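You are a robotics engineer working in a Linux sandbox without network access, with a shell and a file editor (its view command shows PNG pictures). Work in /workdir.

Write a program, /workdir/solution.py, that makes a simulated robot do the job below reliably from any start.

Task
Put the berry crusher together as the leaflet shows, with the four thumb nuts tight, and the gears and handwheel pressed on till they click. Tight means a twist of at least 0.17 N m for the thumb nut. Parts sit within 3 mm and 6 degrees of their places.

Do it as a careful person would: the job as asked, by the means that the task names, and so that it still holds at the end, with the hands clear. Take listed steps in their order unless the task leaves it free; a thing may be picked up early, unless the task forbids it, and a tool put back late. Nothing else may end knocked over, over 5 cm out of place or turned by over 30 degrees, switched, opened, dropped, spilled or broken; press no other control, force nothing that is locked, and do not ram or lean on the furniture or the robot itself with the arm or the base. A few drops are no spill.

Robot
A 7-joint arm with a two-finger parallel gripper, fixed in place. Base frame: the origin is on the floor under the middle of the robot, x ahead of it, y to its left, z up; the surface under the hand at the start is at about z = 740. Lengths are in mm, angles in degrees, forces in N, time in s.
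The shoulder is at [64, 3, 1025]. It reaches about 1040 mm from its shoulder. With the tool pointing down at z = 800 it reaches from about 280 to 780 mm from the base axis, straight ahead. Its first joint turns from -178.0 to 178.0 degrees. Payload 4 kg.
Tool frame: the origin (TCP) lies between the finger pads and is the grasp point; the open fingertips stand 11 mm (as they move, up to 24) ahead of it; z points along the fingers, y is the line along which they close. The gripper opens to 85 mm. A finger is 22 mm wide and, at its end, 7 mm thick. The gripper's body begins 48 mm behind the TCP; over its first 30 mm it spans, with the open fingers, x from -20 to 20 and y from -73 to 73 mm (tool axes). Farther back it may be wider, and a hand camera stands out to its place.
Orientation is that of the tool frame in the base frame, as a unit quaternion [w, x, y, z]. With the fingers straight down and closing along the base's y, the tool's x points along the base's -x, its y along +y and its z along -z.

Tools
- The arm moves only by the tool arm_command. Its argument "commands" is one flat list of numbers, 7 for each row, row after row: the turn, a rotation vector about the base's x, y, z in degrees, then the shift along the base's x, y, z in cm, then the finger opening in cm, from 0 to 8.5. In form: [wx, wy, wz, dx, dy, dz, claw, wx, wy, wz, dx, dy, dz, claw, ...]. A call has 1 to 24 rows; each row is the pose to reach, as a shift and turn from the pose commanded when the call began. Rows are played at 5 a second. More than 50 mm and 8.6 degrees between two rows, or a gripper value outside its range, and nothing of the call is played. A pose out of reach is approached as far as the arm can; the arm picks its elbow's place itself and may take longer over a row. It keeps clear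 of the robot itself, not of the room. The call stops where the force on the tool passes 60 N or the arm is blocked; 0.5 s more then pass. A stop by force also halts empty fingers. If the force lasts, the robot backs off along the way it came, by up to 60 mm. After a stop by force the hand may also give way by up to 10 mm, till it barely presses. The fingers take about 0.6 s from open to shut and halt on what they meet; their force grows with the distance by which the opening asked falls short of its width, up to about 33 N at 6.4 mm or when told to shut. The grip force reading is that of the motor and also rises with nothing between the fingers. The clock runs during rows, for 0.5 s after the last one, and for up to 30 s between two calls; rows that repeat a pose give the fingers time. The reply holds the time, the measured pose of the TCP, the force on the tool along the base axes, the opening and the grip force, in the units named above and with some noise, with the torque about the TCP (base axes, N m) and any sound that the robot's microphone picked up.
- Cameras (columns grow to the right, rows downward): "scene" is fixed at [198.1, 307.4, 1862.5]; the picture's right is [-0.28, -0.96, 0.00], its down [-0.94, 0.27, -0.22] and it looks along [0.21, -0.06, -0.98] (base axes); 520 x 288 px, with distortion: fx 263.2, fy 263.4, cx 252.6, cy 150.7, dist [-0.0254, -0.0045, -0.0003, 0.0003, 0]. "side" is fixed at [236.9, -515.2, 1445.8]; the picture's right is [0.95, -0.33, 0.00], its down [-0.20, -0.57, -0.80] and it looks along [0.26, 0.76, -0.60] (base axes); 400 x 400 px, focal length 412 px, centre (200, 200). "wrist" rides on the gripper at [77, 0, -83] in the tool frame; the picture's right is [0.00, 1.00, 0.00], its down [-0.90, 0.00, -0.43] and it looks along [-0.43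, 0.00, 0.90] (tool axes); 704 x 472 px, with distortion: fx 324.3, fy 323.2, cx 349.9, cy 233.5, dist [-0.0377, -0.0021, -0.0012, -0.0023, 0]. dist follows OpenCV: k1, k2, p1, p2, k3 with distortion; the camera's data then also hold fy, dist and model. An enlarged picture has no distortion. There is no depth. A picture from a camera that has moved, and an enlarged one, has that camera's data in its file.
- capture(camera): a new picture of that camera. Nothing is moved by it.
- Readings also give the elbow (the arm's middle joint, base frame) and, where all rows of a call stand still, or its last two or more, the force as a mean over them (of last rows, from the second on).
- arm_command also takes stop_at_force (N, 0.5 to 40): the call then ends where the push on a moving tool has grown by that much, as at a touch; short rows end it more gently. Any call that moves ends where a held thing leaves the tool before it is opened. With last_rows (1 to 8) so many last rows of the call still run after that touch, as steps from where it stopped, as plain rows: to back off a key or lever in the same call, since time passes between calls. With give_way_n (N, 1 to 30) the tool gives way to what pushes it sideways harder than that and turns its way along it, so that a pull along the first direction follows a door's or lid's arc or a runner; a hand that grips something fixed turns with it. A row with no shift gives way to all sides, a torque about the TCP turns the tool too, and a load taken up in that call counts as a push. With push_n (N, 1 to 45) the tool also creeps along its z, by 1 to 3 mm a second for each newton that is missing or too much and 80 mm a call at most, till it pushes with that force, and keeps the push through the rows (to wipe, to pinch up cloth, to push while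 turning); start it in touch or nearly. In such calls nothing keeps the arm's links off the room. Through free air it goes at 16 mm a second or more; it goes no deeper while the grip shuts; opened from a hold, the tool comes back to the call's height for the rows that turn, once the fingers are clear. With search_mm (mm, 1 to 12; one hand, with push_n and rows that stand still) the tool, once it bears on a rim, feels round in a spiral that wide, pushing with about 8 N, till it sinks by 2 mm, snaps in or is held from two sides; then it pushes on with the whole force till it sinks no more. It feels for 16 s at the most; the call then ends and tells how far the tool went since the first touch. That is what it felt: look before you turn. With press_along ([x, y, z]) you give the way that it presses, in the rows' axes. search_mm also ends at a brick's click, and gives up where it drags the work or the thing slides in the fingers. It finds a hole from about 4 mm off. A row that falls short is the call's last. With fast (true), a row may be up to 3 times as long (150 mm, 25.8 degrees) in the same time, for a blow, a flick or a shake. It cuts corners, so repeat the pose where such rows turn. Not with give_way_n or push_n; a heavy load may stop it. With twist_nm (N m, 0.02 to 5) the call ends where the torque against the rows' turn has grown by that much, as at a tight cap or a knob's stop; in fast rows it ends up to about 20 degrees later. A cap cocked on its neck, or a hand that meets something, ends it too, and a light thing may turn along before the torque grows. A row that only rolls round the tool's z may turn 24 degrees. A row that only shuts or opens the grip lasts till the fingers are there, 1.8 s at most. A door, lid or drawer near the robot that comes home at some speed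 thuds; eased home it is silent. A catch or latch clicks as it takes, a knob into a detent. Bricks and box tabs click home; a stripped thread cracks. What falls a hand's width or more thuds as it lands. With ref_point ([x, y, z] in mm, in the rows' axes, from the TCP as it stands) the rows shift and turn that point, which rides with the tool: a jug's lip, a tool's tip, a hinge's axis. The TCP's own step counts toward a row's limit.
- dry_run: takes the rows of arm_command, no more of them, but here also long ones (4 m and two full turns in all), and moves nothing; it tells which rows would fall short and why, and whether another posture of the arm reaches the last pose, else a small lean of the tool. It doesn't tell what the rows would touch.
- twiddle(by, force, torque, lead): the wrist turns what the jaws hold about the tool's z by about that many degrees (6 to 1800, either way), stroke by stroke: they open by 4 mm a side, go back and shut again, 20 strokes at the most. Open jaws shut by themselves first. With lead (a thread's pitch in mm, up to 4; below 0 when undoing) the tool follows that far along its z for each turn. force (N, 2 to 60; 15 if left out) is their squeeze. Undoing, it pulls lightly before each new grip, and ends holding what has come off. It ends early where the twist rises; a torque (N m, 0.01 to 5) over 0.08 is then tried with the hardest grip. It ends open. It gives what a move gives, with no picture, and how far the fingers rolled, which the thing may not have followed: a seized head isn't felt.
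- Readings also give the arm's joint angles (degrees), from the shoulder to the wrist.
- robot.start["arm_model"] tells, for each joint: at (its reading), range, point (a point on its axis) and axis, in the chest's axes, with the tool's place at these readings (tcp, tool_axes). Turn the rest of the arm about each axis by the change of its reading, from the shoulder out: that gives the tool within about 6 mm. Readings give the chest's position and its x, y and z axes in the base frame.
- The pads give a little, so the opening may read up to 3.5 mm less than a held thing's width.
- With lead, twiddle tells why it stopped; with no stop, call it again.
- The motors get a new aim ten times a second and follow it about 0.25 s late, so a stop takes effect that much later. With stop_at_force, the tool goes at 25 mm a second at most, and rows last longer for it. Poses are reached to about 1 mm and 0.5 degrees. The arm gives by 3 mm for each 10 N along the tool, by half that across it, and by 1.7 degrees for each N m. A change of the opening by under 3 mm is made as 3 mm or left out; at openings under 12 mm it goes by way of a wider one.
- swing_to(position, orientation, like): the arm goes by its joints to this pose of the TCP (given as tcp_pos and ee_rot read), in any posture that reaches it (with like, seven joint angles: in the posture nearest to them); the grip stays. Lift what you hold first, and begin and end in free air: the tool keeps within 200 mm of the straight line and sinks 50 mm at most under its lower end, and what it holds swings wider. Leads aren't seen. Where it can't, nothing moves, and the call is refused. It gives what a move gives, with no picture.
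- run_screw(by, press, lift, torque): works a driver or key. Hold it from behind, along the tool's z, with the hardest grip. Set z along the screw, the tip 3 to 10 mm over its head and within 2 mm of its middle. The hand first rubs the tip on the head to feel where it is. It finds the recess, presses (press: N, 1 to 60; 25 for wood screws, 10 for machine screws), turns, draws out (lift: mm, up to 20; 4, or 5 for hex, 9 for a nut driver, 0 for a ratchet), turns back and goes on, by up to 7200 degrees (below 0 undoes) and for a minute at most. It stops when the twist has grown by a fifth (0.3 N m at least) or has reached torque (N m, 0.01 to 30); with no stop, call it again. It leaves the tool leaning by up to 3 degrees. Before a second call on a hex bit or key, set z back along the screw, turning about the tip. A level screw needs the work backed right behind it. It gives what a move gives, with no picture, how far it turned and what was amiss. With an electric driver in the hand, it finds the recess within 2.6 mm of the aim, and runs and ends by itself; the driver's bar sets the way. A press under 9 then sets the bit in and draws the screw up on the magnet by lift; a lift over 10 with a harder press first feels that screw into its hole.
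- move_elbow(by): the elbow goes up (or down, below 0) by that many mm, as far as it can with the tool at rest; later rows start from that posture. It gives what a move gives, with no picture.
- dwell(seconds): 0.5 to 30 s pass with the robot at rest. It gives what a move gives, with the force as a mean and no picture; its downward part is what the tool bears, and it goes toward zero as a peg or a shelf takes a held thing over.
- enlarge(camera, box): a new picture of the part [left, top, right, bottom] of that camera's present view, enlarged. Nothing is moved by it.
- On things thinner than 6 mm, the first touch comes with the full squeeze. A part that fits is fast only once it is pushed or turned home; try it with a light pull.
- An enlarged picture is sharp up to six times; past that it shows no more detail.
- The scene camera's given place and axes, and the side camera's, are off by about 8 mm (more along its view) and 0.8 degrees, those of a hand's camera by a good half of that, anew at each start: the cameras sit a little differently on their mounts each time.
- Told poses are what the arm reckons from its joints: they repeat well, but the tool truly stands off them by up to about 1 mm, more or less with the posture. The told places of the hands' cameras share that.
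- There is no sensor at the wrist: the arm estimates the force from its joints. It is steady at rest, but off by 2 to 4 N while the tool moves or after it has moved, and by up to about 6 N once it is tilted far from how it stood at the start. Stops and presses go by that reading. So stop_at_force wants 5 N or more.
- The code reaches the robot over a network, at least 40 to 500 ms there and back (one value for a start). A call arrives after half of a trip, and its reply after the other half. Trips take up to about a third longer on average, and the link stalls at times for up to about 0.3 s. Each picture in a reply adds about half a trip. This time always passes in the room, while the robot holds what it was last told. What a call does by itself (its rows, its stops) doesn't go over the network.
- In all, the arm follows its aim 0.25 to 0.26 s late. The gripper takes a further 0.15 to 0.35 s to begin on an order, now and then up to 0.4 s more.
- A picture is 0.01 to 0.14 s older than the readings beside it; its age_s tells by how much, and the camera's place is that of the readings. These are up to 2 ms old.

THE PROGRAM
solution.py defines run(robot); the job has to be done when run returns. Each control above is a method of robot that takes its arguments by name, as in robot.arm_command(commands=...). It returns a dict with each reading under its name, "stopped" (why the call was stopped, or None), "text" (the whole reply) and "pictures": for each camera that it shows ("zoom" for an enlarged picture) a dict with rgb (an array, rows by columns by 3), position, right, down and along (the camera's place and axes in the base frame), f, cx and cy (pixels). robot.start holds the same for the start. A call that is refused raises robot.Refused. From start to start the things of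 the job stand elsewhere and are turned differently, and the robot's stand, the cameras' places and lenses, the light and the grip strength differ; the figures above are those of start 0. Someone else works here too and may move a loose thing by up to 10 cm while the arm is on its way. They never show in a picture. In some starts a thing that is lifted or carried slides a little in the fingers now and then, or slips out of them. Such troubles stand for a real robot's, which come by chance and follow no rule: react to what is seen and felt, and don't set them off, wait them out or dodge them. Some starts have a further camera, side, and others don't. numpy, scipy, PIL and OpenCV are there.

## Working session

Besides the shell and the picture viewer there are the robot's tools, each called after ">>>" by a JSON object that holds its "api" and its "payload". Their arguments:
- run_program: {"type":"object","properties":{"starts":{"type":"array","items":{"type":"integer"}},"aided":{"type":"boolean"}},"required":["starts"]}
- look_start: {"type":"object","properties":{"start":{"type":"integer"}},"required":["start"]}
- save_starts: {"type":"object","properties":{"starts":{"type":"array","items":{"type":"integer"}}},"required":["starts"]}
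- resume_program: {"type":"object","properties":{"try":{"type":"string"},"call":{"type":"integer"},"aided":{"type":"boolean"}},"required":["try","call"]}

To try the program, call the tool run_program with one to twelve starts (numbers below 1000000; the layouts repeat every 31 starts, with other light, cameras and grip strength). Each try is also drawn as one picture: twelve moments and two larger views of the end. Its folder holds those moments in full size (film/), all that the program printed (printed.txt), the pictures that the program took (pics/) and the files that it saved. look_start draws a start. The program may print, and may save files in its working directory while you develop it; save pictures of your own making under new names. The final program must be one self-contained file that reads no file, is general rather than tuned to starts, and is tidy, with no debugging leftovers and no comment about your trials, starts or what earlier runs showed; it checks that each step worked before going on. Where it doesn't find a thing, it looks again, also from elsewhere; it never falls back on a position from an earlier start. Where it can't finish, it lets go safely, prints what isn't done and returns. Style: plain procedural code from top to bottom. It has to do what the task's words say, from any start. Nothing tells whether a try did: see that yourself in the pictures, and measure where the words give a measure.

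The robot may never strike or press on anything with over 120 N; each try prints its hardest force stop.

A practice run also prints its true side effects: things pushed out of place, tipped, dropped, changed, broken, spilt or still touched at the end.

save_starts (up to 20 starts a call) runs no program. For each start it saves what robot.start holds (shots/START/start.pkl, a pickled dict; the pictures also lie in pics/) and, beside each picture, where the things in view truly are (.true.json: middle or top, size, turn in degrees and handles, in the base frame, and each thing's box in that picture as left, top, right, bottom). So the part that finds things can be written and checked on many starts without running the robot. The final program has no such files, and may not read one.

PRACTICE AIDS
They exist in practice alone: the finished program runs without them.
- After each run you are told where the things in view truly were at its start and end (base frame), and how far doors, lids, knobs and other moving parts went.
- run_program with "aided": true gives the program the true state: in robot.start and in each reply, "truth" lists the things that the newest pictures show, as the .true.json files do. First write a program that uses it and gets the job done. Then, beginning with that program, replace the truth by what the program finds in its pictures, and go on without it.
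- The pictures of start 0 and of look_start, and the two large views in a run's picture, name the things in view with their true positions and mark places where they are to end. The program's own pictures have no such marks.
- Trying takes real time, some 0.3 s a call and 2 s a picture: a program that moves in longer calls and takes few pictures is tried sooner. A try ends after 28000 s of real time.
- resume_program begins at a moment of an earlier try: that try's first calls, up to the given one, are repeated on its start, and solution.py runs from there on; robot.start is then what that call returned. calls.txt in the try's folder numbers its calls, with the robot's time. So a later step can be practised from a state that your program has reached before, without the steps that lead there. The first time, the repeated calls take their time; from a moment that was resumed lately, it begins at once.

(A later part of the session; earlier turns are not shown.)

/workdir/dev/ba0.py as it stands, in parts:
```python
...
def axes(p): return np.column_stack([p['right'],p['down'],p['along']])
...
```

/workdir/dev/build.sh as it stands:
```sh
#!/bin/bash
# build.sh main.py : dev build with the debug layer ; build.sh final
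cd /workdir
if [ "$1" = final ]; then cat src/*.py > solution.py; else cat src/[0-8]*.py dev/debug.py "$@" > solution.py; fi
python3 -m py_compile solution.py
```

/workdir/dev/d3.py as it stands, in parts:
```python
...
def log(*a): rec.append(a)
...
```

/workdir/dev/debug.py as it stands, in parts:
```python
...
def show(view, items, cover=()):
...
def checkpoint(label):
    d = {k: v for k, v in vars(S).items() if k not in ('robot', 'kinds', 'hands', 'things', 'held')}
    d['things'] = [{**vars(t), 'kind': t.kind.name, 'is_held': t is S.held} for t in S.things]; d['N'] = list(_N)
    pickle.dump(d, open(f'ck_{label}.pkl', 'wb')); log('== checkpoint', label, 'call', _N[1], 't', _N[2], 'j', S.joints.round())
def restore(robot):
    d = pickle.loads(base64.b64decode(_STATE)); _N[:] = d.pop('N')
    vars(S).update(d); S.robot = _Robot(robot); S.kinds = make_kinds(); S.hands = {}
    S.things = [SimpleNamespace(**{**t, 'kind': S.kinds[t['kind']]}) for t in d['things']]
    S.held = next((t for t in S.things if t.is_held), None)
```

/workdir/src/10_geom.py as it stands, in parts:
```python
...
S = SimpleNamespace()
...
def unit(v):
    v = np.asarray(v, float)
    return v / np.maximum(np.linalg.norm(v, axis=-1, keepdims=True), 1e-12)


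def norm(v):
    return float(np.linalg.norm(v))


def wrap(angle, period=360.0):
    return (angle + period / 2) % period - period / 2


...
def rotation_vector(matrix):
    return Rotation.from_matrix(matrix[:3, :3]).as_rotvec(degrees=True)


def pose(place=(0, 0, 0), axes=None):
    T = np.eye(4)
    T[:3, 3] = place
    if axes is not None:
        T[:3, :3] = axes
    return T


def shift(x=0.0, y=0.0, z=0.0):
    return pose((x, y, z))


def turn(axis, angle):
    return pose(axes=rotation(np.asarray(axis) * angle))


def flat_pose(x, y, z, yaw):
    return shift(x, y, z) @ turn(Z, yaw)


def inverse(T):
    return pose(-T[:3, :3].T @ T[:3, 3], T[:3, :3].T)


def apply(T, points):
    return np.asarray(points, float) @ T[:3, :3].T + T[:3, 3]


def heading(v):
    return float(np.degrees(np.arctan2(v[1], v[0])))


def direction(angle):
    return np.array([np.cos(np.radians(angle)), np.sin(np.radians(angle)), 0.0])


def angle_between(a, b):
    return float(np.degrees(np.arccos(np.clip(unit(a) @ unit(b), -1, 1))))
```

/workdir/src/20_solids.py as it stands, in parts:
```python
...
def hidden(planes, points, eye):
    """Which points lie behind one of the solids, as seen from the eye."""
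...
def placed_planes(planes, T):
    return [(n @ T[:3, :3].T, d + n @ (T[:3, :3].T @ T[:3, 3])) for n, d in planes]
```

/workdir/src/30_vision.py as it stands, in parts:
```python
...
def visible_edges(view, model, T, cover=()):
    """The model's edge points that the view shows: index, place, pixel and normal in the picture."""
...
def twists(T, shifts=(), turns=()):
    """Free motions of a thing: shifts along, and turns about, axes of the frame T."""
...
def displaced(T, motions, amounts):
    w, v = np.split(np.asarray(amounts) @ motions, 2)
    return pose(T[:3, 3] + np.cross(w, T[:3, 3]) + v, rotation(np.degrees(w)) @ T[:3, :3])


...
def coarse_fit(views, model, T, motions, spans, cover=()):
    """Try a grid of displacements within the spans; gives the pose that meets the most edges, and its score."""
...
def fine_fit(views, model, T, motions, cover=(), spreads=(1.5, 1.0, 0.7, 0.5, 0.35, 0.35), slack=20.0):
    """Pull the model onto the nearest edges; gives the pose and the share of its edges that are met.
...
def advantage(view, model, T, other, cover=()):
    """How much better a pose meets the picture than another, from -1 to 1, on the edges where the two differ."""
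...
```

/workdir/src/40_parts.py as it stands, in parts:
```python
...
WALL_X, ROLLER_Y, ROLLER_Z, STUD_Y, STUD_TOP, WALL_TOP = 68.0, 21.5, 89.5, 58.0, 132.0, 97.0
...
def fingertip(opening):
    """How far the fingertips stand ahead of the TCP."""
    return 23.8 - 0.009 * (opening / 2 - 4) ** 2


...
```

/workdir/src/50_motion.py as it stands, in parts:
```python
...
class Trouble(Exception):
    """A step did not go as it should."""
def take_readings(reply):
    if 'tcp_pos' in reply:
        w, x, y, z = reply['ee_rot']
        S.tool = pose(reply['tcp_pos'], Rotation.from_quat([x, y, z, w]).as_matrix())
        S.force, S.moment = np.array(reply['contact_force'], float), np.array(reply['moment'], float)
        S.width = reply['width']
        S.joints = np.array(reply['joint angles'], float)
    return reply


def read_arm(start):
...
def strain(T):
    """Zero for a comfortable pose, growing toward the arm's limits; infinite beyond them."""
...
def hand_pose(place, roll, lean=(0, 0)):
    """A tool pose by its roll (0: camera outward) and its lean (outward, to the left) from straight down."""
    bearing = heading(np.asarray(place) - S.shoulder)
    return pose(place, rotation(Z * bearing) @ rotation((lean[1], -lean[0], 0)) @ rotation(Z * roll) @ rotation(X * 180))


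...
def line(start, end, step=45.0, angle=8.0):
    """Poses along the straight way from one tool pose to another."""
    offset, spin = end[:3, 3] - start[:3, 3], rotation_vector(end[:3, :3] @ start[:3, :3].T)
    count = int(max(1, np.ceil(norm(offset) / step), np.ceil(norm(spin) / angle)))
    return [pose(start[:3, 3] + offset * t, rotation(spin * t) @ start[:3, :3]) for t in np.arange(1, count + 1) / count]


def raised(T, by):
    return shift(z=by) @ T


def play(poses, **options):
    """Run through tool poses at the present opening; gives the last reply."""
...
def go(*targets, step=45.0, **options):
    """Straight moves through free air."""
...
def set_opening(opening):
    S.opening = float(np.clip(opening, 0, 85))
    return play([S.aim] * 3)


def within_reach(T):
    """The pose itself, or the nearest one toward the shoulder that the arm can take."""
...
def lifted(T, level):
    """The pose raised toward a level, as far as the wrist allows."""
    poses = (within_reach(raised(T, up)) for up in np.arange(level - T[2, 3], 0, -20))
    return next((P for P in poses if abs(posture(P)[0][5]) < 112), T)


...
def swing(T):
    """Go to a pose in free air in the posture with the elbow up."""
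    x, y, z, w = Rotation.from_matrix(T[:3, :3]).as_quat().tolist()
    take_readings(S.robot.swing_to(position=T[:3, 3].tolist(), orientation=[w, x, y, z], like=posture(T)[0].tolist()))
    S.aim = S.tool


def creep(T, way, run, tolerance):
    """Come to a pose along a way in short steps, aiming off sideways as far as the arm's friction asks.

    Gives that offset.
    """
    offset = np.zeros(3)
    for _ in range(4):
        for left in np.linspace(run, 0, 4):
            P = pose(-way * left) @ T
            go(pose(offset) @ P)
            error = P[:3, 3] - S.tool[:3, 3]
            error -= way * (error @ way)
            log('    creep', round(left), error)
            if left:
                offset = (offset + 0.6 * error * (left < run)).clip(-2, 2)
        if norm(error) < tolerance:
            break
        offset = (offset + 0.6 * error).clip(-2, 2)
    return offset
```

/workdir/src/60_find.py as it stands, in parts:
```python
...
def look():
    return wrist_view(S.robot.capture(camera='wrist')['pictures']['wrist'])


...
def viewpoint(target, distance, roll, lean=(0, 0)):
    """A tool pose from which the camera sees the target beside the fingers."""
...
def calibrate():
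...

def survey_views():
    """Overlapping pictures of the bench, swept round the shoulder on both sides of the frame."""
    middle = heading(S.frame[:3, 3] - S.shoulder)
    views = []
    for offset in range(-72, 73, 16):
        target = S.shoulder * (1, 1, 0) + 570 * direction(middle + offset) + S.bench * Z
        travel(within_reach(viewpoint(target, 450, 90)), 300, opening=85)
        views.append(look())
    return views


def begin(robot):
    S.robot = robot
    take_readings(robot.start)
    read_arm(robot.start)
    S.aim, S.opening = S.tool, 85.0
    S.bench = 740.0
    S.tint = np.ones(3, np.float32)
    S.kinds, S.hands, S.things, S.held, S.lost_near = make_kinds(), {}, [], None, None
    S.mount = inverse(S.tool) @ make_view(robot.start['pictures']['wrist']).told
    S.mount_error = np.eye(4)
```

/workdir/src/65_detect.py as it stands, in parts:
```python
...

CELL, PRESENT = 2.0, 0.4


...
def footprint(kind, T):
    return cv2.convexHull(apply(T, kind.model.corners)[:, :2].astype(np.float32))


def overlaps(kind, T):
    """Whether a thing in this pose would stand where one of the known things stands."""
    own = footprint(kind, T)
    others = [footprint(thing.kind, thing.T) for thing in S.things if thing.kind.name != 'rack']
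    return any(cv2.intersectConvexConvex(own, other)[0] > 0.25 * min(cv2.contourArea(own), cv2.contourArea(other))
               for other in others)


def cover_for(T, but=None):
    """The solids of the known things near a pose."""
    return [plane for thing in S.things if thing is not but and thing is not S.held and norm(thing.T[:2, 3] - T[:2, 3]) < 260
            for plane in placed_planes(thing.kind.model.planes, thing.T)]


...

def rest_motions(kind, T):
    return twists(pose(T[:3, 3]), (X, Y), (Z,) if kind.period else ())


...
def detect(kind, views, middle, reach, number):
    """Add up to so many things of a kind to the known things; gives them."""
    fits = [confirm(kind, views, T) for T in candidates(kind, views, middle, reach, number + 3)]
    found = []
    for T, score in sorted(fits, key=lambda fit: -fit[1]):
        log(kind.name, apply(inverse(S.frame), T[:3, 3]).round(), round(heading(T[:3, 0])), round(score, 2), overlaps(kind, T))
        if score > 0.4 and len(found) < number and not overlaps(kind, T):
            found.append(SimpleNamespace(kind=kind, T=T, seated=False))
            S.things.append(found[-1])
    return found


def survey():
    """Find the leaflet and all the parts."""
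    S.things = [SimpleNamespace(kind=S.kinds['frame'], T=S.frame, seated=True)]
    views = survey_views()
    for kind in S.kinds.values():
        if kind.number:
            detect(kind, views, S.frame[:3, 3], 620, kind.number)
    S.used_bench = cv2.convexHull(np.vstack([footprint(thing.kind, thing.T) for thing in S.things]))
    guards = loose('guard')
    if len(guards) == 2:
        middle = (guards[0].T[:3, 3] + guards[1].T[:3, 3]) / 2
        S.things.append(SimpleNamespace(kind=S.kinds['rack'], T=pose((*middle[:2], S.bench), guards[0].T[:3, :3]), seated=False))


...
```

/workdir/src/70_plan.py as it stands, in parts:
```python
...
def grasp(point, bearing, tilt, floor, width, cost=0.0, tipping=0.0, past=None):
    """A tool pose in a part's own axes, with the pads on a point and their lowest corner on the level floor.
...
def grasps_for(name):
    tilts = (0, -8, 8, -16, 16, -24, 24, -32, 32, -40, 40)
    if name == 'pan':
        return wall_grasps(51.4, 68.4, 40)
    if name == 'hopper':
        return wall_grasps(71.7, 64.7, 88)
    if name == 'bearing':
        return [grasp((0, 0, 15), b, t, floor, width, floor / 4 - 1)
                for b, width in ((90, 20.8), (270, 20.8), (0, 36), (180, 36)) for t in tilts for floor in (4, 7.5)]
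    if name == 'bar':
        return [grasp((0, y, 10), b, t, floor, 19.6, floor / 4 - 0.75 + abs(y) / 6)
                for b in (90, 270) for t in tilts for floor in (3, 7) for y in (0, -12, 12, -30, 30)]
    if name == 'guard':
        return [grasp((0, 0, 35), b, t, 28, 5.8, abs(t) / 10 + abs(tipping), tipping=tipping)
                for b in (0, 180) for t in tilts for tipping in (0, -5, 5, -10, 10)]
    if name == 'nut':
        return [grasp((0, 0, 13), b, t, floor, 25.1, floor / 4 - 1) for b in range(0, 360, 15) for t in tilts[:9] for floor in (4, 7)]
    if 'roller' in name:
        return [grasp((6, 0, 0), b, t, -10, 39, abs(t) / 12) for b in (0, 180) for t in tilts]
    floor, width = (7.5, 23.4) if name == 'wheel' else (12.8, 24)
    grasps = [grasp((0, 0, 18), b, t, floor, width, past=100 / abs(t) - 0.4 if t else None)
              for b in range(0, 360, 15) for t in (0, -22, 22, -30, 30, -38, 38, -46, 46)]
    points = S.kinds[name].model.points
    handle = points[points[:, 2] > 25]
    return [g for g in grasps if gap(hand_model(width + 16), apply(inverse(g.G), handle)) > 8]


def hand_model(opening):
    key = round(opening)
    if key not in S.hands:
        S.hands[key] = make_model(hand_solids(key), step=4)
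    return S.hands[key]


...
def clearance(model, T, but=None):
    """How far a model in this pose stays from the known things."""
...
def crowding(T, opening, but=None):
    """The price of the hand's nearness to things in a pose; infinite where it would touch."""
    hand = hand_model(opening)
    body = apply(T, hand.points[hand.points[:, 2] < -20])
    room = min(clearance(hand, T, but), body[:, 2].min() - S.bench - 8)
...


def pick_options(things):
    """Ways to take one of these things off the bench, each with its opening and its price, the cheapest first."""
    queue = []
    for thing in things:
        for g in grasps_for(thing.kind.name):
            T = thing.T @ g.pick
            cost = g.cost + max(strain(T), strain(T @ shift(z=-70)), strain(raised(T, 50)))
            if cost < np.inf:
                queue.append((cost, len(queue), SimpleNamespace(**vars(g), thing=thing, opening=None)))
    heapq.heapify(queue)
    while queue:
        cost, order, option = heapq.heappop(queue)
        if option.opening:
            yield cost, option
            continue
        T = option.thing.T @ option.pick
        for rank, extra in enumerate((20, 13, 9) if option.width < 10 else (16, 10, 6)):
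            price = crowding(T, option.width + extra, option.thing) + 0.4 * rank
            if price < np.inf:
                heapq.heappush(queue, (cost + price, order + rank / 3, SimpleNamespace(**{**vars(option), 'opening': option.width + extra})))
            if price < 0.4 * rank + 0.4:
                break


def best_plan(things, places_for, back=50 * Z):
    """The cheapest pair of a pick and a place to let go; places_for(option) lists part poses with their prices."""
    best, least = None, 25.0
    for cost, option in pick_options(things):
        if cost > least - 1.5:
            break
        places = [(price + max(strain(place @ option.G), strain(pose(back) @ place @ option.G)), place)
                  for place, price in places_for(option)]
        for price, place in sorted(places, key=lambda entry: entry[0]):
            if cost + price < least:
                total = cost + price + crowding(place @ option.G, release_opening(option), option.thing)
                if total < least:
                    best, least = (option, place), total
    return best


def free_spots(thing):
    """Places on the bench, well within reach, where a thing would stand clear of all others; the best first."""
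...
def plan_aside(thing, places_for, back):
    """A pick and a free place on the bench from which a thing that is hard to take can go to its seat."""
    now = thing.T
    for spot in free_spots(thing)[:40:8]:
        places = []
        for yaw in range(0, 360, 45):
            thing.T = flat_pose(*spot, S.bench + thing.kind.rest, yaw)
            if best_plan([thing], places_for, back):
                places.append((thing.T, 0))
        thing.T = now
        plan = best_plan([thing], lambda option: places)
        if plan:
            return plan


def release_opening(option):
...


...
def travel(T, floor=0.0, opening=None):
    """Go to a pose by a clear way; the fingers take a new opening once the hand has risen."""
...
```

```bash
cd /workdir && cat > src/75_handle.py <<'EOF'
# ---------------------------------------------------------------- taking and carrying

def refit(thing, views, span):
    """Fit a thing at rest to new views, within span mm of where it was; false if the last view misses it there."""
    model, cover = thing.kind.model, cover_for(thing.T, thing)
    if len(visible_edges(views[-1], model, thing.T, cover).index) < 20:
        return True
    motions = rest_motions(thing.kind, thing.T)
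    spin = min(period_of(thing.kind, thing.T) / 2, 80 * span / abs(model.points).max(), 2 * span)
    T = coarse_fit(views[-1:], model, raised(thing.T, thing.level - thing.T[2, 3]), motions, (span, span, spin)[:len(motions)], cover)[0]
    motions = np.vstack([twists(T, (T[2, :3],)), rest_motions(thing.kind, T)])
    slack = (0.3, 9, 9, 9)[:len(motions)]
    T, met = fine_fit(views[-1:], model, T, motions, cover, slack=slack)
    if met > PRESENT and len(views) > 1:
        T = fine_fit(views, model, raised(T, thing.level - T[2, 3]), motions, cover, (0.7, 0.5, 0.35), slack)[0]
    log('  refit', T[:3, 3] - thing.T[:3, 3], wrap(heading(T[:3, 0]) - heading(thing.T[:3, 0])), 'z', T[2, 3] - thing.level, 'met', met)
    show(views[-1], [(model, T)], cover)
    if met > PRESENT:
        thing.T = T
    return met > PRESENT


def forget(thing):
    S.things = [other for other in S.things if other is not thing]
    S.lost_near = thing.T[:3, 3]


def pad_pose(tool):
    return tool @ shift(z=fingertip(S.width) - 8)


def holding():
    return S.held is not None and S.width > max(S.held.width - 5, 1.2)


def watch_grip(view, touched=False):
    """Measure how the held part lies in the fingers: as it was taken, slid down, or pushed round by a touch."""
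    thing, pads = S.held, pad_pose(view.tool)
    if not holding():
        raise Trouble(f'the {thing.kind.name} is not in the fingers')
    model, before = thing.kind.model, view.tool @ thing.anchor
    cover, motions = cover_for(before), twists(pads, (X, Y, Z), (X, Y, Z))
    T, met = fine_fit([view], model, before, motions, cover, slack=(0.4, 0.3, 0.4, 0.4, 0.5, 0.4))
    down = unit(-pads[2, :3] * (1, 0, 1))
    fallen = coarse_fit([view], model, pose(pads[:3, :3] @ down * 6) @ before, twists(pads, (down,)), (6,), cover)[0]
    rivals = [fine_fit([view], model, fallen, motions, cover, slack=(1, 0.3, 1, 0.4, 1.5, 0.4))]
    if touched or max(met, rivals[0][1]) < 0.75 * thing.match:
        for spin in (0, -12, 12):
            pushed = displaced(before, motions[4:5], [spin])
            for spans in ((8, 10, 7), (1.5, 2, 2)):
                pushed = coarse_fit([view], model, pushed, motions[[0, 2, 4]], spans, cover)[0]
            rivals.append(fine_fit([view], model, pushed, motions, cover, slack=(2, 0.3, 2, 0.4, 3, 0.4)))
    for rival, rival_met in rivals:
        lead = advantage(view, model, rival, T, cover)
        D = inverse(pads) @ rival @ inverse(before) @ pads; log('    rival', D[:3, 3].round(1), rotation_vector(D).round(1), rival_met, 'lead', lead) if lead > 0.1 else None
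        if lead > 0.22 and rival_met > met:
            T, met, thing.anchor = rival, rival_met, inverse(view.tool) @ rival
    D = inverse(pads) @ T @ inverse(before) @ pads; log('  grip', D[:3, 3].round(1), rotation_vector(D).round(1), met)
    show(view, [(model, T)], cover)
    if met < 0.3 and len(visible_edges(view, model, T, cover).index) >= 20:
        raise Trouble(f'the {thing.kind.name} is not in the fingers as it should be')
    thing.T, thing.grip, thing.match = T, inverse(view.tool) @ T, max(met, thing.match)


def frame_seen(view):
    """The frame's pose as this view shows it, free of what the arm's posture adds."""
    cover = [plane for thing in S.things[1:] if thing.seated or thing is S.held
             for plane in placed_planes(thing.kind.model.planes, thing.T)]
    motions = twists(raised(S.frame, 90), (X, Y, Z), (Z,))
    F, met = fine_fit([view], S.kinds['frame'].model, S.frame, motions, cover, slack=(1, 1, 1, 0.2))
    log('  frame', (inverse(S.frame) @ F)[:3, 3], heading(F[:3, 0]) - heading(S.frame[:3, 0]), met)
    show(view, [(S.kinds['frame'].model, F)], cover)
    return F if met > 0.3 else S.frame


def take(option):
    """Go to a loose thing, look at it on the way down, grip it and lift it."""
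    thing, planned = option.thing, option.thing.T
    views = []

    def target():
        turns = period_of(thing.kind, planned) > 90
        return (thing.T if turns else pose(thing.T[:3, 3], planned[:3, :3])) @ option.pick

    def check(span):
        views.append(look())
        if not refit(thing, views, span):
            forget(thing)
            raise Trouble(f'the {thing.kind.name} is not where it was')

    travel(target() @ shift(z=-70), opening=option.opening)
    check(8)
    go(target() @ shift(z=-32))
    check(2)
    go(target(), step=6, stop_at_force=8)
    check(2)
    set_opening(0)
    log('  closed', S.width, 'off', (inverse(S.tool) @ target())[:3, 3])
    drift = inverse(pad_pose(S.tool)) @ pad_pose(target())
    squared = shift(drift[0, 3], 0, drift[2, 3]) @ turn(Y, rotation_vector(drift)[1])
    thing.grip = pad_pose(np.eye(4)) @ squared @ inverse(pad_pose(target() @ inverse(option.pick) @ option.G)) @ thing.T
    thing.anchor, thing.width, thing.match, S.held = thing.grip, option.width, 0.0, thing
    watch_grip(look())
    go(raised(S.aim, 40), step=15)


def advance(aim, force=8, step=3):
    """Go on to a pose till something is touched."""
    return play(line(S.aim, aim, step) + [aim], stop_at_force=force)


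def let_go(opening, back=45):
    thing = S.held
    thing.T = S.tool @ thing.grip
    set_opening(opening)
    S.held = None
    go(S.aim @ shift(z=-back), step=15)
    return thing


def set_down(place):
    """Put the held part on the bench."""
    travel(raised(place, 25) @ inverse(S.held.grip))
    watch_grip(look())
    advance(raised(place, -2) @ inverse(S.held.grip))
    thing = let_go(S.held.width + 14)
    thing.T, thing.level = place, place[2, 3]
    if not refit(thing, [look()], 6):
        forget(thing)


def put_away():
    """Get rid of the held part at a free place on the bench, in about the way that it lies in the fingers."""
    thing = S.held
    places = [flat_pose(*spot, S.bench + resting_height(thing.kind, np.eye(4)), yaw) @ turn(X, roll)
              for spot in free_spots(thing)[:24:4] for yaw in range(0, 360, 30)
              for roll in (range(-60, 61, 20) if 'roller' in thing.kind.name else (0,))]
    tools = [place @ inverse(thing.grip) for place in places]
    prices = [strain(T) + crowding(T, thing.width + 14) + angle_between(T[:3, 2], -Z) / 20 + k / len(tools)
              for k, T in enumerate(tools)]
    if min(prices, default=np.inf) == np.inf:
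        raise Trouble(f'there is no room to put the {thing.kind.name} down')
    set_down(places[int(np.argmin(prices))])


EOF
cat > src/80_steps.py <<'EOF'
# ---------------------------------------------------------------- fitting a part

NUDGES = ((0, 0), (0, 0), (1, 0), (-1, 0), (0, 1), (0, -1), (1.3, 1), (-1.3, -1), (1.3, -1), (-1.3, 1))


def make_steps():
    """The leaflet's steps. A part enters along its seat's z and first meets the others at the distance entry.

    It may be let go up to the distance drop before its seat, and has to be lined up within the tolerance.
    """
    def step(name, seat, entry, tolerance, spins=(0, 180), axis=Z, drop=0):
        return SimpleNamespace(name=name, seat=seat, entry=entry, tolerance=tolerance, drop=drop,
                               spins=[turn(axis, spin) for spin in spins])

    def on_shaft(x, y):
        return shift(x, y, ROLLER_Z) @ turn(Y, 90)

    sides, round_about = list(product((-1, 1), repeat=2)), range(0, 360, 15)
    return [step('pan', shift(z=5), 92, 1.0),
            *[step('bearing', shift(a * WALL_X, -b * ROLLER_Y, 70), 27, 0.45) for a, b in sides],
            step('blue roller', shift(0, ROLLER_Y, ROLLER_Z), 26, 0.6, range(-50, 51, 10), X),
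            step('red roller', shift(0, -ROLLER_Y, ROLLER_Z), 26, 0.6, range(-60, 61, 5), X),
            *[step('guard', shift(0, y, 56), 41, 0.5, drop=28) for y in (47.8, -47.8)],
            *[step('bar', shift(x, 0, WALL_TOP), 35, 0.6, drop=12) for x in (-WALL_X, WALL_X)],
            *[step('nut', shift(a * WALL_X, -b * STUD_Y, 119), 13, 0.6, round_about) for a, b in sides],
            step('blue gear', on_shaft(81, ROLLER_Y), 21, 0.5, round_about),
            step('red gear', on_shaft(81, -ROLLER_Y), 41, 0.5, round_about),
            step('wheel', on_shaft(102, -ROLLER_Y), 20, 0.5, round_about),
            step('hopper', shift(z=113), 26, 0.8)]


def outward(step):
    return S.frame[:3, :3] @ step.seat[:3, 2]


def seat_places(step, option):
    """The poses in which the hand may leave a part at its seat, with their prices."""
    if step.name == 'nut' and (option.tilt or option.thing.T[2, 2] < 0.9):
        return []
    places = [(raised(S.frame @ step.seat, up) @ spin, up / 4) for spin in step.spins for up in range(0, step.drop + 1, 2)]
    return [(place, price + (1 + place[2, 0]) * (step.name == 'wheel')) for place, price in places]


def fetch(step):
    """Take a part for a step; gives the pose at its seat, in the frame's axes.

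    A part that lies badly is first set down in a free place.
    """
    def places_for(option):
        return seat_places(step, option)

    back = outward(step) * (step.entry + 32)
    for _ in range(4):
        find_all(S.kinds[step.name])
        plan = best_plan(loose(step.name), places_for, back)
        if plan:
            option, place = plan
            log('PLAN', step.name, option.tilt, option.opening, option.cost, (inverse(S.frame) @ place @ option.G)[:3, 2:].T)
            take(option)
            return pose(step.seat[:3, 3], S.frame[:3, :3].T @ place[:3, :3])
        aside = next(filter(None, (plan_aside(thing, places_for, back) for thing in loose(step.name))), None)
        if not aside:
            break
        log('ASIDE', step.name)
        take(aside[0])
        set_down(aside[1])
    raise Trouble(f'the {step.name} cannot be reached' if loose(step.name) else f'no {step.name} was found')


def line_up(step, place, nudge):
    """Bring the held part to just before the entry; gives its goal, and the offset that the arm's aim needs."""
    def sight():
        view = look()
        watch_grip(view)
        return frame_seen(view) @ pose(step.seat[:3, :2] @ nudge) @ place

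    out = outward(step)
    go(pose(out * (step.entry + 15)) @ sight() @ inverse(S.held.grip))
    goal = sight()
    for _ in range(3):
        offset = creep(pose(out * (step.entry + 3)) @ goal @ inverse(S.held.grip), -out, 10, step.tolerance)
        goal = sight()
        error = np.cross(S.held.T[:3, 3] - goal[:3, 3], out)
        log('  lined', inverse(S.frame)[:3, :3] @ (S.held.T[:3, 3] - goal[:3, 3]), rotation_vector(inverse(goal) @ S.held.T))
        if norm(error) < step.tolerance + 0.35:
            break
    return goal, offset


def insert(step, place):
    """Bring the held part into its seat; where it catches, draw it back and try a little aside."""
    out, hand = outward(step), hand_model(release_opening(S.held))
    slack = {'nut': 9, 'blue gear': 6, 'red gear': 6, 'wheel': 6}.get(step.name, 3)
    travel(pose(out * (step.entry + 32)) @ S.frame @ place @ inverse(S.held.grip))
    for attempt, nudge in enumerate(NUDGES):
        mesh = turn(Z, 7 * (attempt % 3) * (step.name == 'red gear'))
        goal, offset = line_up(step, place @ mesh, nudge)
        goals = (pose(out * up) @ goal for up in range(step.drop + 6))
        goal = next((G for G in goals if clearance(hand, G @ inverse(S.held.grip)) > 1), None)
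        if goal is None:
            go(pose(out * 15) @ S.aim)
            raise Trouble(f'the {step.name} lies badly in the fingers')
        advance(pose(offset - out) @ goal @ inverse(S.held.grip))
        watch_grip(look(), touched=True)
        short, askew = (S.held.T[:3, 3] - goal[:3, 3]) @ out, angle_between(S.held.T[:3, 2], goal[:3, 2])
        log('  LOWERED' if short < slack and askew < 3.5 else '  CAUGHT', inverse(S.frame)[:3, :3] @ (S.held.T[:3, 3] - goal[:3, 3]), askew, 'up', (goal[:3, 3] - (S.frame @ place)[:3, 3]) @ out)
        if short < slack and askew < 3.5:
            return
        height = (S.tool @ S.held.anchor - S.frame @ place)[:3, 3] @ out
        go(pose(out * (step.entry + 22 - height)) @ S.aim, step=6)
    raise Trouble(f'the {step.name} does not go in')


def press_home(step):
    """Push a gear or the wheel along its shaft, harder each time, till it snaps on."""
    start = S.tool
    for depth, force in ((14, 20), (22, 30), (30, 40)):
        if S.snapped:
            break
        advance(pose(-outward(step) * depth) @ start, force, 2)
        log('  pressed', S.frame[:3, :3].T @ S.force, S.snapped)
        go(pose(outward(step) * (depth - 1)) @ S.aim if False else pose(S.tool[:3, 3], start[:3, :3]), step=6)
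    if not S.snapped:
        raise Trouble(f'the {step.name} does not click')


def screw_down(step):
    """Turn a nut that sits on its stud until it stays tight."""
    thing, S.held = S.held, None
    for torque in (0.3,) * 7 + (0.22,) * 3:
        before = S.tool[2, 3]
        reply = take_readings(S.robot.twiddle(by=1800, force=15, torque=torque, lead=1.0))
        S.aim, S.opening = S.tool, S.width
        if 'twist' in (reply['stopped'] or '') and reply['fingers rolled'] < 25:
            S.held = thing
            return
    S.held = thing
    raise Trouble('the nut does not get tight')


def measure_at_seat(thing, place, spans):
    """Fit a part that was let go, within the spans of its seat; gives its offset from the seat and how well it fits."""
    view = look()
    seat = frame_seen(view) @ place
    model, cover = thing.kind.model, cover_for(thing.T, thing)
    motions = twists(pose(seat[:3, 3], S.frame[:3, :3]), (X, Y, Z), (X, Y, Z))
    T = coarse_fit([view], model, seat, motions[:3], spans, cover)[0]
    T, met = fine_fit([view], model, T, motions, cover, slack=(2, 2, 1.5, 1.5, 1.5, 1.5))
    show(view, [(model, T)], cover)
    return inverse(seat) @ T, met


def check_seat(thing, place):
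    offset, met = measure_at_seat(thing, place, (2.5, 2.5, 2.5))
    log('  SEAT', thing.kind.name, offset[:3, 3], rotation_vector(offset), met)
    if met < PRESENT or norm(offset[:3, 3]) > 3 or norm(rotation_vector(offset)) > 4:
        forget(thing)
        raise Trouble(f'the {thing.kind.name} is not on its seat')
    thing.T, thing.seated = S.frame @ place, True


def recover():
    """After a mishap: note a lost part, put a held one away, and get the hand into the open."""
    if S.held and not holding():
        S.held.T = S.tool @ S.held.grip
        forget(S.held)
        S.held = None
        S.robot.dwell(seconds=3)
    S.aim = S.tool
    play(line(S.aim, S.aim @ shift(z=-50), 15))
    if S.held:
        put_away()


def fit_part(step):
    """Do one step; after a mishap, begin it again."""
    for attempt in range(6):
        try:
            if attempt:
                recover()
            unwind()
            place = fetch(step)
            S.snapped = False
            insert(step, place)
            if step.name == 'nut':
                screw_down(step)
            elif step.seat[2, 2] < 0.5:
                press_home(step)
            check_seat(let_go(release_opening(S.held), 45 if step.seat[2, 2] > 0.5 else 65), place)
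            return
        except Trouble as trouble:
            log('TROUBLE', trouble, S.width, apply(inverse(S.frame), S.tool[:3, 3]))
            reason = trouble
    raise reason


EOF
python3 - <<'EOF'
p='src/65_detect.py'; s=open(p).read()
s=s.replace('''def rest_motions(kind, T):
    return twists(pose(T[:3, 3]), (X, Y), (Z,) if kind.period else ())
''','''def period_of(kind, T):
    """The turn on the bench that repeats the shape of a thing in this pose; zero if it is round."""
    return kind.period if abs(T[2, 2]) > 0.9 else 360


def resting_height(kind, T):
    return -(kind.model.corners @ T[2, :3]).min()


def rest_motions(kind, T):
    return twists(pose(T[:3, 3]), (X, Y), (Z,) if period_of(kind, T) else ())
''')
s=s.replace("found.append(SimpleNamespace(kind=kind, T=T, seated=False))","found.append(SimpleNamespace(kind=kind, T=T, level=T[2, 3], seated=False))")
s=s.replace("        log(kind.name, apply(inverse(S.frame), T[:3, 3]).round(), round(heading(T[:3, 0])), round(score, 2), overlaps(kind, T))","        log(kind.name, apply(inverse(S.frame), T[:3, 3]).round(), round(heading(T[:3, 0])), round(score, 2), overlaps(kind, T)) if score > 0.25 else None")
a=s.index('def survey():')
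s=s[:a]+'''def missing(kind):
    return kind.number - sum(thing.kind is kind for thing in S.things)


def survey():
    """Find the leaflet and all the parts."""
    S.things = [SimpleNamespace(kind=S.kinds['frame'], T=S.frame, seated=True)]
    for sweep in SWEEPS:
        kinds = [kind for kind in S.kinds.values() if missing(kind) > 0]
        views = survey_views(*sweep) if kinds else []
        for kind in kinds:
            detect(kind, views, S.frame[:3, 3], 620, missing(kind))
    S.used_bench = cv2.convexHull(np.vstack([footprint(thing.kind, thing.T) for thing in S.things]))
    guards = loose('guard')
    if len(guards) == 2:
        middle = (guards[0].T[:3, 3] + guards[1].T[:3, 3]) / 2
        S.things.append(SimpleNamespace(kind=S.kinds['rack'], T=pose((*middle[:2], S.bench), guards[0].T[:3, :3]), seated=False))


def find_all(kind):
    """Look for things of a kind that are not where they were: first round about, then all over the bench."""
    if missing(kind) and S.lost_near is not None:
        middle, S.lost_near = np.array([*S.lost_near[:2], S.bench]), None
        views = []
        for roll, lean in ((90, (10, 0)), (40, (15, 10))):
            travel(within_reach(viewpoint(middle, 330, roll, lean)), 200, opening=85)
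            views.append(look())
        detect(kind, views, middle, 150, missing(kind))
    for sweep in SWEEPS:
        if missing(kind):
            detect(kind, survey_views(*sweep), S.frame[:3, 3], 620, missing(kind))


def loose(name):
    return [thing for thing in S.things if thing.kind.name == name and not thing.seated]


'''
s=s.replace("CELL, PRESENT = 2.0, 0.4","CELL, PRESENT = 2.0, 0.4\nSWEEPS = ((570, 450, 90), (430, 400, 75), (700, 420, 105))")
open(p,'w').write(s)
p='src/60_find.py'; s=open(p).read()
s=s.replace("def survey_views():","def survey_views(radius, distance, roll):").replace("570 * direction(middle + offset)","radius * direction(middle + offset)").replace("viewpoint(target, 450, 90)","viewpoint(target, distance, roll)")
s=s.replace("    S.mount_error = np.eye(4)\n","    S.mount_error, S.snapped = np.eye(4), False\n")
open(p,'w').write(s)
p='src/50_motion.py'; s=open(p).read()
s=s.replace("""        S.joints = np.array(reply['joint angles'], float)
""","""        S.joints = np.array(reply['joint angles'], float)
    if any(line.startswith('heard') and ('snap' in line or 'click' in line) for line in reply['text'].splitlines()):
        S.snapped = True
""")
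s=s.replace("            log('    creep', round(left), error)\n","")
open(p,'w').write(s)
p='src/70_plan.py'; s=open(p).read()
s=s.replace("for y in (0, -12, 12, -30, 30)]","for y in (0, -12, 12, -30, 30, -48, 48)]").replace("abs(y) / 6)","abs(y) / 7)")
s=s.replace("return [grasp((0, 0, 35), b, t, 28, 5.8,","return [grasp((0, 0, 35), b, t, 25, 5.8,")
s=s.replace('''        T = option.thing.T @ option.pick
        for rank''','''        T = option.thing.T @ option.pick
        middle = apply(option.thing.T, [option.thing.kind.model.corners.mean(0)])
        cost += 1.5 * hidden(cover_for(T, option.thing), middle, (T @ S.mount)[:3, 3])[0]
        for rank''')
s=s.replace('''                if total < least:
''','''                if total < least and crowding(pose(back) @ place @ option.G, option.width, option.thing) < np.inf:
''')
s=s.replace("thing.T = flat_pose(*spot, S.bench + thing.kind.rest, yaw)","thing.T = flat_pose(*spot, S.bench + resting_height(thing.kind, np.eye(4)), yaw)")
s+='''def unwind():
    """Bring the elbow back up where the arm has let it drift aside."""
    if abs(wrap(S.joints[2])) > 32:
        T = hand_pose(S.shoulder * (1, 1, 0) + 500 * direction(heading(S.aim[:3, 3] - S.shoulder)) + (S.bench + 330) * Z, 0)
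        travel(T, 250)
        swing(T)


'''
open(p,'w').write(s)
p='src/80_steps.py'; s=open(p).read()
s=s.replace("go(pose(outward(step) * (depth - 1)) @ S.aim if False else pose(S.tool[:3, 3], start[:3, :3]), step=6)","go(pose(outward(step) * ((S.tool - start)[:3, 3] @ outward(step))) @ start, step=6)").replace("        before = S.tool[2, 3]\n","")
open(p,'w').write(s)
EOF
cat > dev/t3.py <<'EOF'
def do_steps(first=0,last=19):
    steps=make_steps()
    try:
        for k in range(first,last):
            fit_part(steps[k]); checkpoint(f's{k+1}')
        travel(lifted(S.aim,S.bench+330)); print('all done')
    except Trouble as t: log('END',t); print('END',k,t)
def run(robot):
    if '_STATE' in globals():
        restore(robot); do_steps(sum(t.seated for t in S.things)-1)
    else:
        begin(robot); calibrate(); survey(); checkpoint('s0'); do_steps()
EOF
grep -n "fingers rolled" -r runs/013_start2/log.txt | head -1; dev/build.sh dev/t3.py; python3 dev/d3.py 2 5 2>&1 | tail -8 | cut -c1-200
```

```text
44:   >> 352 twiddle fingers rolled: 720.0 / strokes: 5
2 35 leafle 0.84/0.00[346. 155.]5 | red ro 0.82/0.00 | blue r 0.78/0.00 | wheel 0.76/0.00[425.  65.]-86 | hopper 0.78/0.30 | pan 0.74/0.28 | guard 0.81/0.49 | bar 0.83/0.25 | blue g 0.64/0.00 | red ge
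5 34 leafle 0.78/0.00[228. 139.]-5 | red ro 0.72/0.00 | blue r 0.78/0.00 | wheel 0.77/0.00[261.  46.]174 | hopper 0.72/0.27 | pan 0.70/0.29 | guard 0.72/0.37 | bar 0.79/0.00 | blue g 0.57/0.00 | red g
```

>>> {"api": "run_program", "payload": {"starts": [0,1,3,5,7,9]}}

```text
start 0: the program ran to its end; ended at 1019 s after 658 calls; force stops 0; side effects: none; picture: runs/018_start0/film.png
truly, at the start (base frame, mm): juice pan middle [533.0, 604.0, 760.0], turned -42.0 degrees; bronze bearing middle [369.0, 552.0, 753.0], turned 73.0 degrees; bronze bearing middle [358.0, 471.0, 753.0], turned -113.0 degrees; bronze bearing middle [302.0, 331.0, 753.0], turned 164.0 degrees; bronze bearing middle [246.0, 504.0, 753.0], turned 152.0 degrees; splash guard middle [114.0, 387.0, 764.0], turned -16.0 degrees; clamp bar middle [410.0, 116.0, 751.0], turned 47.0 degrees; splash guard middle [127.0, 431.0, 764.0], turned -16.0 degrees; clamp bar middle [438.0, 180.0, 751.0], turned -125.0 degrees; red roller middle [580.0, 13.0, 759.0], turned 34.0 degrees; blue roller middle [614.0, 126.0, 759.0], turned 40.0 degrees; hopper middle [335.0, 693.0, 784.0], turned -117.0 degrees; thumb nut middle [467.0, 21.0, 750.0], turned 47.0 degrees; thumb nut middle [288.0, 214.0, 750.0], turned 48.0 degrees; thumb nut middle [694.0, -99.0, 750.0], turned -7.0 degrees; thumb nut middle [558.0, -82.0, 750.0], turned -92.0 degrees
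truly, at the end (base frame, mm): juice pan middle [488.0, 318.0, 765.0], turned 135.0 degrees; bronze bearing middle [551.0, 286.0, 823.0], turned -45.0 degrees; bronze bearing middle [455.0, 382.0, 823.0], turned 135.0 degrees; bronze bearing middle [425.0, 352.0, 823.0], turned 135.0 degrees; bronze bearing middle [232.0, 524.0, 758.0], turned -173.0 degrees; splash guard middle [114.0, 387.0, 764.0], turned -16.0 degrees; clamp bar middle [410.0, 116.0, 751.0], turned 47.0 degrees; splash guard middle [127.0, 431.0, 764.0], turned -16.0 degrees; clamp bar middle [438.0, 180.0, 751.0], turned -125.0 degrees; red roller middle [580.0, 13.0, 759.0], turned 34.0 degrees; blue roller middle [614.0, 126.0, 759.0], turned 40.0 degrees; hopper middle [335.0, 693.0, 784.0], turned -117.0 degrees; thumb nut middle [467.0, 21.0, 750.0], turned 47.0 degrees; thumb nut middle [288.0, 214.0, 750.0], turned 48.0 degrees; thumb nut middle [694.0, -99.0, 750.0], turned -7.0 degrees; thumb nut middle [558.0, -82.0, 750.0], turned -92.0 degrees
END 4 no bearing was found

start 1: the program ran to its end; ended at 733 s after 424 calls; force stops 0; side effects: none; picture: runs/018_start1/film.png
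truly, at the start (base frame, mm): juice pan middle [442.0, 538.0, 760.0], turned -60.0 degrees; bronze bearing middle [459.0, 62.0, 753.0], turned -21.0 degrees; bronze bearing middle [304.0, 463.0, 753.0], turned -118.0 degrees; bronze bearing middle [175.0, 547.0, 753.0], turned 47.0 degrees; bronze bearing middle [271.0, 352.0, 753.0], turned 164.0 degrees; splash guard middle [140.0, 428.0, 764.0], turned -50.0 degrees; clamp bar middle [335.0, 212.0, 751.0], turned 33.0 degrees; splash guard middle [175.0, 457.0, 764.0], turned -50.0 degrees; clamp bar middle [426.0, 211.0, 751.0], turned 54.0 degrees; red roller middle [578.0, 64.0, 759.0], turned 51.0 degrees; blue roller middle [630.0, 106.0, 759.0], turned 46.0 degrees; hopper middle [273.0, 629.0, 784.0], turned 55.0 degrees; thumb nut middle [208.0, 309.0, 750.0], turned -62.0 degrees; thumb nut middle [431.0, 116.0, 750.0], turned -31.0 degrees; thumb nut middle [698.0, 249.0, 750.0], turned 107.0 degrees; thumb nut middle [860.0, 78.0, 750.0], turned -67.0 degrees
truly, at the end (base frame, mm): juice pan middle [490.0, 316.0, 765.0], turned 135.0 degrees; bronze bearing middle [459.0, 62.0, 753.0], turned -21.0 degrees; bronze bearing middle [304.0, 463.0, 753.0], turned -118.0 degrees; bronze bearing middle [175.0, 547.0, 753.0], turned 47.0 degrees; bronze bearing middle [271.0, 352.0, 753.0], turned 164.0 degrees; splash guard middle [140.0, 428.0, 764.0], turned -50.0 degrees; clamp bar middle [335.0, 212.0, 751.0], turned 33.0 degrees; splash guard middle [175.0, 457.0, 764.0], turned -50.0 degrees; clamp bar middle [426.0, 211.0, 751.0], turned 54.0 degrees; red roller middle [578.0, 64.0, 759.0], turned 51.0 degrees; blue roller middle [630.0, 106.0, 759.0], turned 46.0 degrees; hopper middle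 [273.0, 629.0, 784.0], turned 55.0 degrees; thumb nut middle [208.0, 309.0, 750.0], turned -62.0 degrees; thumb nut middle [431.0, 116.0, 750.0], turned -31.0 degrees; thumb nut middle [698.0, 249.0, 750.0], turned 107.0 degrees; thumb nut middle [860.0, 78.0, 750.0], turned -67.0 degrees
END 0 no pan was found

start 3: the program crashed; ended at 112 s after 45 calls; force stops 0; side effects: none; picture: runs/018_start3/film.png
truly, at the start (base frame, mm): juice pan middle [403.0, 633.0, 760.0], turned 54.0 degrees; bronze bearing middle [378.0, 269.0, 753.0], turned -109.0 degrees; bronze bearing middle [380.0, 509.0, 753.0], turned 4.0 degrees; bronze bearing middle [259.0, 381.0, 753.0], turned 40.0 degrees; bronze bearing middle [362.0, 148.0, 753.0], turned 35.0 degrees; splash guard middle [86.0, 453.0, 764.0], turned -58.0 degrees; clamp bar middle [270.0, 244.0, 751.0], turned 47.0 degrees; splash guard middle [125.0, 477.0, 764.0], turned -58.0 degrees; clamp bar middle [527.0, 485.0, 751.0], turned -145.0 degrees; red roller middle [545.0, 45.0, 759.0], turned 50.0 degrees; blue roller middle [587.0, 127.0, 759.0], turned 38.0 degrees; hopper middle [160.0, 668.0, 784.0], turned 107.0 degrees; thumb nut middle [705.0, 189.0, 750.0], turned 39.0 degrees; thumb nut middle [621.0, 322.0, 750.0], turned 2.0 degrees; thumb nut middle [396.0, 192.0, 750.0], turned -32.0 degrees; thumb nut middle [475.0, 27.0, 750.0], turned -101.0 degrees
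truly, at the end (base frame, mm): juice pan middle [403.0, 633.0, 760.0], turned 54.0 degrees; bronze bearing middle [378.0, 269.0, 753.0], turned -109.0 degrees; bronze bearing middle [380.0, 509.0, 753.0], turned 4.0 degrees; bronze bearing middle [259.0, 381.0, 753.0], turned 40.0 degrees; bronze bearing middle [362.0, 148.0, 753.0], turned 35.0 degrees; splash guard middle [86.0, 453.0, 764.0], turned -58.0 degrees; clamp bar middle [270.0, 244.0, 751.0], turned 47.0 degrees; splash guard middle [125.0, 477.0, 764.0], turned -58.0 degrees; clamp bar middle [527.0, 485.0, 751.0], turned -145.0 degrees; red roller middle [545.0, 45.0, 759.0], turned 50.0 degrees; blue roller middle [587.0, 127.0, 759.0], turned 38.0 degrees; hopper middle [160.0, 668.0, 784.0], turned 107.0 degrees; thumb nut middle [705.0, 189.0, 750.0], turned 39.0 degrees; thumb nut middle [621.0, 322.0, 750.0], turned 2.0 degrees; thumb nut middle [396.0, 192.0, 750.0], turned -32.0 degrees; thumb nut middle [475.0, 27.0, 750.0], turned -101.0 degrees
Traceback (most recent call last):
  File "solution.py", line 1609, in run
    begin(robot); calibrate(); survey(); checkpoint('s0'); do_steps()
                                                           ~~~~~~~~^^
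  File "solution.py", line 1602, in do_steps
    fit_part(steps[k]); checkpoint(f's{k+1}')
    ~~~~~~~~^^^^^^^^^^
  File "solution.py", line 1532, in fit_part
    unwind()
    ~~~~~~^^
  File "solution.py", line 1205, in unwind
    swing(T)
    ~~~~~^^^
  File "solution.py", line 607, in swing
    take_readings(S.robot.swing_to(position=T[:3, 3].tolist(), orientation=[w, x, y, z], like=posture(T)[0].tolist()))
                  ~~~~~~~~~~~~~~~~^^^^^^^^^^^^^^^^^^^^^^^^^^^^^^^^^^^^^^^^^^^^^^^^^^^^^^^^^^^^^^^^^^^^^^^^^^^^^^^^^^^
  File "solution.py", line 1580, in call
    out = getattr(self.r, name)(**k)
Refused: it found no way there; nothing moved

start 5: the program crashed; ended at 1743 s after 596 calls; force stops 0; side effects: none; picture: runs/018_start5/film.png
truly, at the start (base frame, mm): juice pan middle [322.0, 496.0, 760.0], turned -55.0 degrees; bronze bearing middle [441.0, 182.0, 753.0], turned -159.0 degrees; bronze bearing middle [225.0, 365.0, 753.0], turned 29.0 degrees; bronze bearing middle [248.0, 302.0, 753.0], turned 8.0 degrees; bronze bearing middle [449.0, 576.0, 753.0], turned -137.0 degrees; splash guard middle [155.0, 431.0, 764.0], turned -37.0 degrees; clamp bar middle [299.0, 197.0, 751.0], turned 52.0 degrees; splash guard middle [183.0, 468.0, 764.0], turned -37.0 degrees; clamp bar middle [366.0, 281.0, 751.0], turned 43.0 degrees; red roller middle [580.0, 64.0, 759.0], turned 48.0 degrees; blue roller middle [603.0, 137.0, 759.0], turned 47.0 degrees; hopper middle [194.0, 667.0, 784.0], turned 12.0 degrees; thumb nut middle [608.0, 313.0, 750.0], turned 3.0 degrees; thumb nut middle [501.0, 58.0, 750.0], turned 94.0 degrees; thumb nut middle [554.0, 268.0, 750.0], turned -60.0 degrees; thumb nut middle [450.0, 36.0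, 750.0], turned -15.0 degrees
truly, at the end (base frame, mm): juice pan middle [452.0, 354.0, 765.0], turned 135.0 degrees; bronze bearing middle [516.0, 321.0, 823.0], turned 135.0 degrees; bronze bearing middle [389.0, 386.0, 823.0], turned -45.0 degrees; bronze bearing middle [419.0, 417.0, 823.0], turned -45.0 degrees; bronze bearing middle [486.0, 290.0, 823.0], turned 135.0 degrees; splash guard middle [418.0, 321.0, 816.0], turned 135.0 degrees; clamp bar middle [404.0, 403.0, 848.0], turned -45.0 degrees; splash guard middle [485.0, 387.0, 816.0], turned 135.0 degrees; clamp bar middle [500.0, 306.0, 848.0], turned -45.0 degrees; red roller middle [452.0, 324.0, 830.0], turned 45.0 degrees; blue roller middle [474.0, 362.0, 829.0], turned -135.0 degrees; hopper middle [194.0, 667.0, 784.0], turned 12.0 degrees; thumb nut middle [363.0, 361.0, 868.0], turned -7.0 degrees; thumb nut middle [542.0, 347.0, 868.0], turned 107.0 degrees; thumb nut middle [460.0, 265.0, 868.0], turned -47.0 degrees; thumb nut middle [445.0, 443.0, 868.0], turned -1.0 degrees
Traceback (most recent call last):
  File "solution.py", line 1609, in run
    begin(robot); calibrate(); survey(); checkpoint('s0'); do_steps()
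                                                           ~~~~~~~~^^
  File "solution.py", line 1602, in do_steps
    fit_part(steps[k]); checkpoint(f's{k+1}')
    ~~~~~~~~^^^^^^^^^^
  File "solution.py", line 1532, in fit_part
    unwind()
    ~~~~~~^^
  File "solution.py", line 1205, in unwind
    swing(T)
    ~~~~~^^^
  File "solution.py", line 607, in swing
    take_readings(S.robot.swing_to(position=T[:3, 3].tolist(), orientation=[w, x, y, z], like=posture(T)[0].tolist()))
                  ~~~~~~~~~~~~~~~~^^^^^^^^^^^^^^^^^^^^^^^^^^^^^^^^^^^^^^^^^^^^^^^^^^^^^^^^^^^^^^^^^^^^^^^^^^^^^^^^^^^
  File "solution.py", line 1580, in call
    out = getattr(self.r, name)(**k)
Refused: it found no way there; nothing moved

start 7: the program ran to its end; ended at 485 s after 330 calls; force stops 0; side effects: crusher blue roller is still touched; picture: runs/018_start7/film.png
truly, at the start (base frame, mm): juice pan middle [764.0, 333.0, 760.0], turned 76.0 degrees; bronze bearing middle [503.0, 307.0, 753.0], turned -43.0 degrees; bronze bearing middle [399.0, 512.0, 753.0], turned -25.0 degrees; bronze bearing middle [477.0, 48.0, 753.0], turned 62.0 degrees; bronze bearing middle [397.0, 422.0, 753.0], turned -174.0 degrees; splash guard middle [471.0, 455.0, 764.0], turned -117.0 degrees; clamp bar middle [434.0, 173.0, 751.0], turned 0.0 degrees; splash guard middle [512.0, 435.0, 764.0], turned -117.0 degrees; clamp bar middle [504.0, 195.0, 751.0], turned -15.0 degrees; red roller middle [500.0, -88.0, 759.0], turned -2.0 degrees; blue roller middle [570.0, -78.0, 759.0], turned 5.0 degrees; hopper middle [684.0, 507.0, 784.0], turned -173.0 degrees; thumb nut middle [369.0, 246.0, 750.0], turned 146.0 degrees; thumb nut middle [422.0, -82.0, 750.0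], turned 65.0 degrees; thumb nut middle [399.0, 312.0, 750.0], turned 10.0 degrees; thumb nut middle [419.0, 10.0, 750.0], turned -127.0 degrees
truly, at the end (base frame, mm): juice pan middle [619.0, 180.0, 765.0], turned -90.0 degrees; bronze bearing middle [599.0, 112.0, 823.0], turned -89.0 degrees; bronze bearing middle [599.0, 248.0, 823.0], turned -90.0 degrees; bronze bearing middle [641.0, 248.0, 823.0], turned 90.0 degrees; bronze bearing middle [641.0, 112.0, 823.0], turned 90.0 degrees; splash guard middle [471.0, 455.0, 764.0], turned -117.0 degrees; clamp bar middle [434.0, 173.0, 751.0], turned 0.0 degrees; splash guard middle [512.0, 435.0, 764.0], turned -117.0 degrees; clamp bar middle [504.0, 195.0, 751.0], turned -15.0 degrees; red roller middle [500.0, -88.0, 759.0], turned -2.0 degrees; blue roller middle [659.0, 175.0, 984.0], turned -172.0 degrees; hopper middle [684.0, 507.0, 784.0], turned -173.0 degrees; thumb nut middle [369.0, 246.0, 750.0], turned 146.0 degrees; thumb nut middle [422.0, -82.0, 750.0], turned 65.0 degrees; thumb nut middle [399.0, 312.0, 750.0], turned 10.0 degrees; thumb nut middle [419.0, 10.0, 750.0], turned -127.0 degrees
END 5 there is no room to put the blue roller down

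start 9: the program ran to its end; ended at 1829 s after 733 calls; force stops 0; side effects: none; picture: runs/018_start9/film.png
truly, at the start (base frame, mm): juice pan middle [617.0, 529.0, 760.0], turned -52.0 degrees; bronze bearing middle [278.0, 434.0, 753.0], turned -144.0 degrees; bronze bearing middle [344.0, 156.0, 753.0], turned 126.0 degrees; bronze bearing middle [351.0, 387.0, 753.0], turned 24.0 degrees; bronze bearing middle [379.0, 235.0, 753.0], turned 86.0 degrees; splash guard middle [156.0, 515.0, 764.0], turned -80.0 degrees; clamp bar middle [252.0, 312.0, 751.0], turned -113.0 degrees; splash guard middle [201.0, 523.0, 764.0], turned -80.0 degrees; clamp bar middle [443.0, 22.0, 751.0], turned 50.0 degrees; red roller middle [576.0, 64.0, 759.0], turned 53.0 degrees; blue roller middle [605.0, 143.0, 759.0], turned 51.0 degrees; hopper middle [271.0, 683.0, 784.0], turned -126.0 degrees; thumb nut middle [440.0, 167.0, 750.0], turned -53.0 degrees; thumb nut middle [607.0, -118.0, 750.0], turned -125.0 degrees; thumb nut middle [597.0, -37.0, 750.0], turned 135.0 degrees; thumb nut middle [539.0, 0.0, 750.0], turned 86.0 degrees
truly, at the end (base frame, mm): juice pan middle [488.0, 319.0, 765.0], turned 135.0 degrees; bronze bearing middle [424.0, 352.0, 823.0], turned 135.0 degrees; bronze bearing middle [520.0, 255.0, 823.0], turned 135.0 degrees; bronze bearing middle [551.0, 285.0, 823.0], turned -45.0 degrees; bronze bearing middle [455.0, 382.0, 823.0], turned -45.0 degrees; splash guard middle [455.0, 285.0, 816.0], turned 135.0 degrees; clamp bar middle [440.0, 367.0, 848.0], turned 135.0 degrees; splash guard middle [521.0, 352.0, 816.0], turned 135.0 degrees; clamp bar middle [536.0, 271.0, 848.0], turned -45.0 degrees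; red roller middle [487.0, 290.0, 829.0], turned 45.0 degrees; blue roller middle [510.0, 327.0, 829.0], turned -135.0 degrees; hopper middle [271.0, 683.0, 784.0], turned -126.0 degrees; thumb nut middle [399.0, 325.0, 868.0], turned -40.0 degrees; thumb nut middle [577.0, 311.0, 868.0], turned -115.0 degrees; thumb nut middle [481.0, 407.0, 868.0], turned 145.0 degrees; thumb nut middle [495.0, 229.0, 868.0], turned 98.0 degrees
END 16 the red gear is not where it was
```

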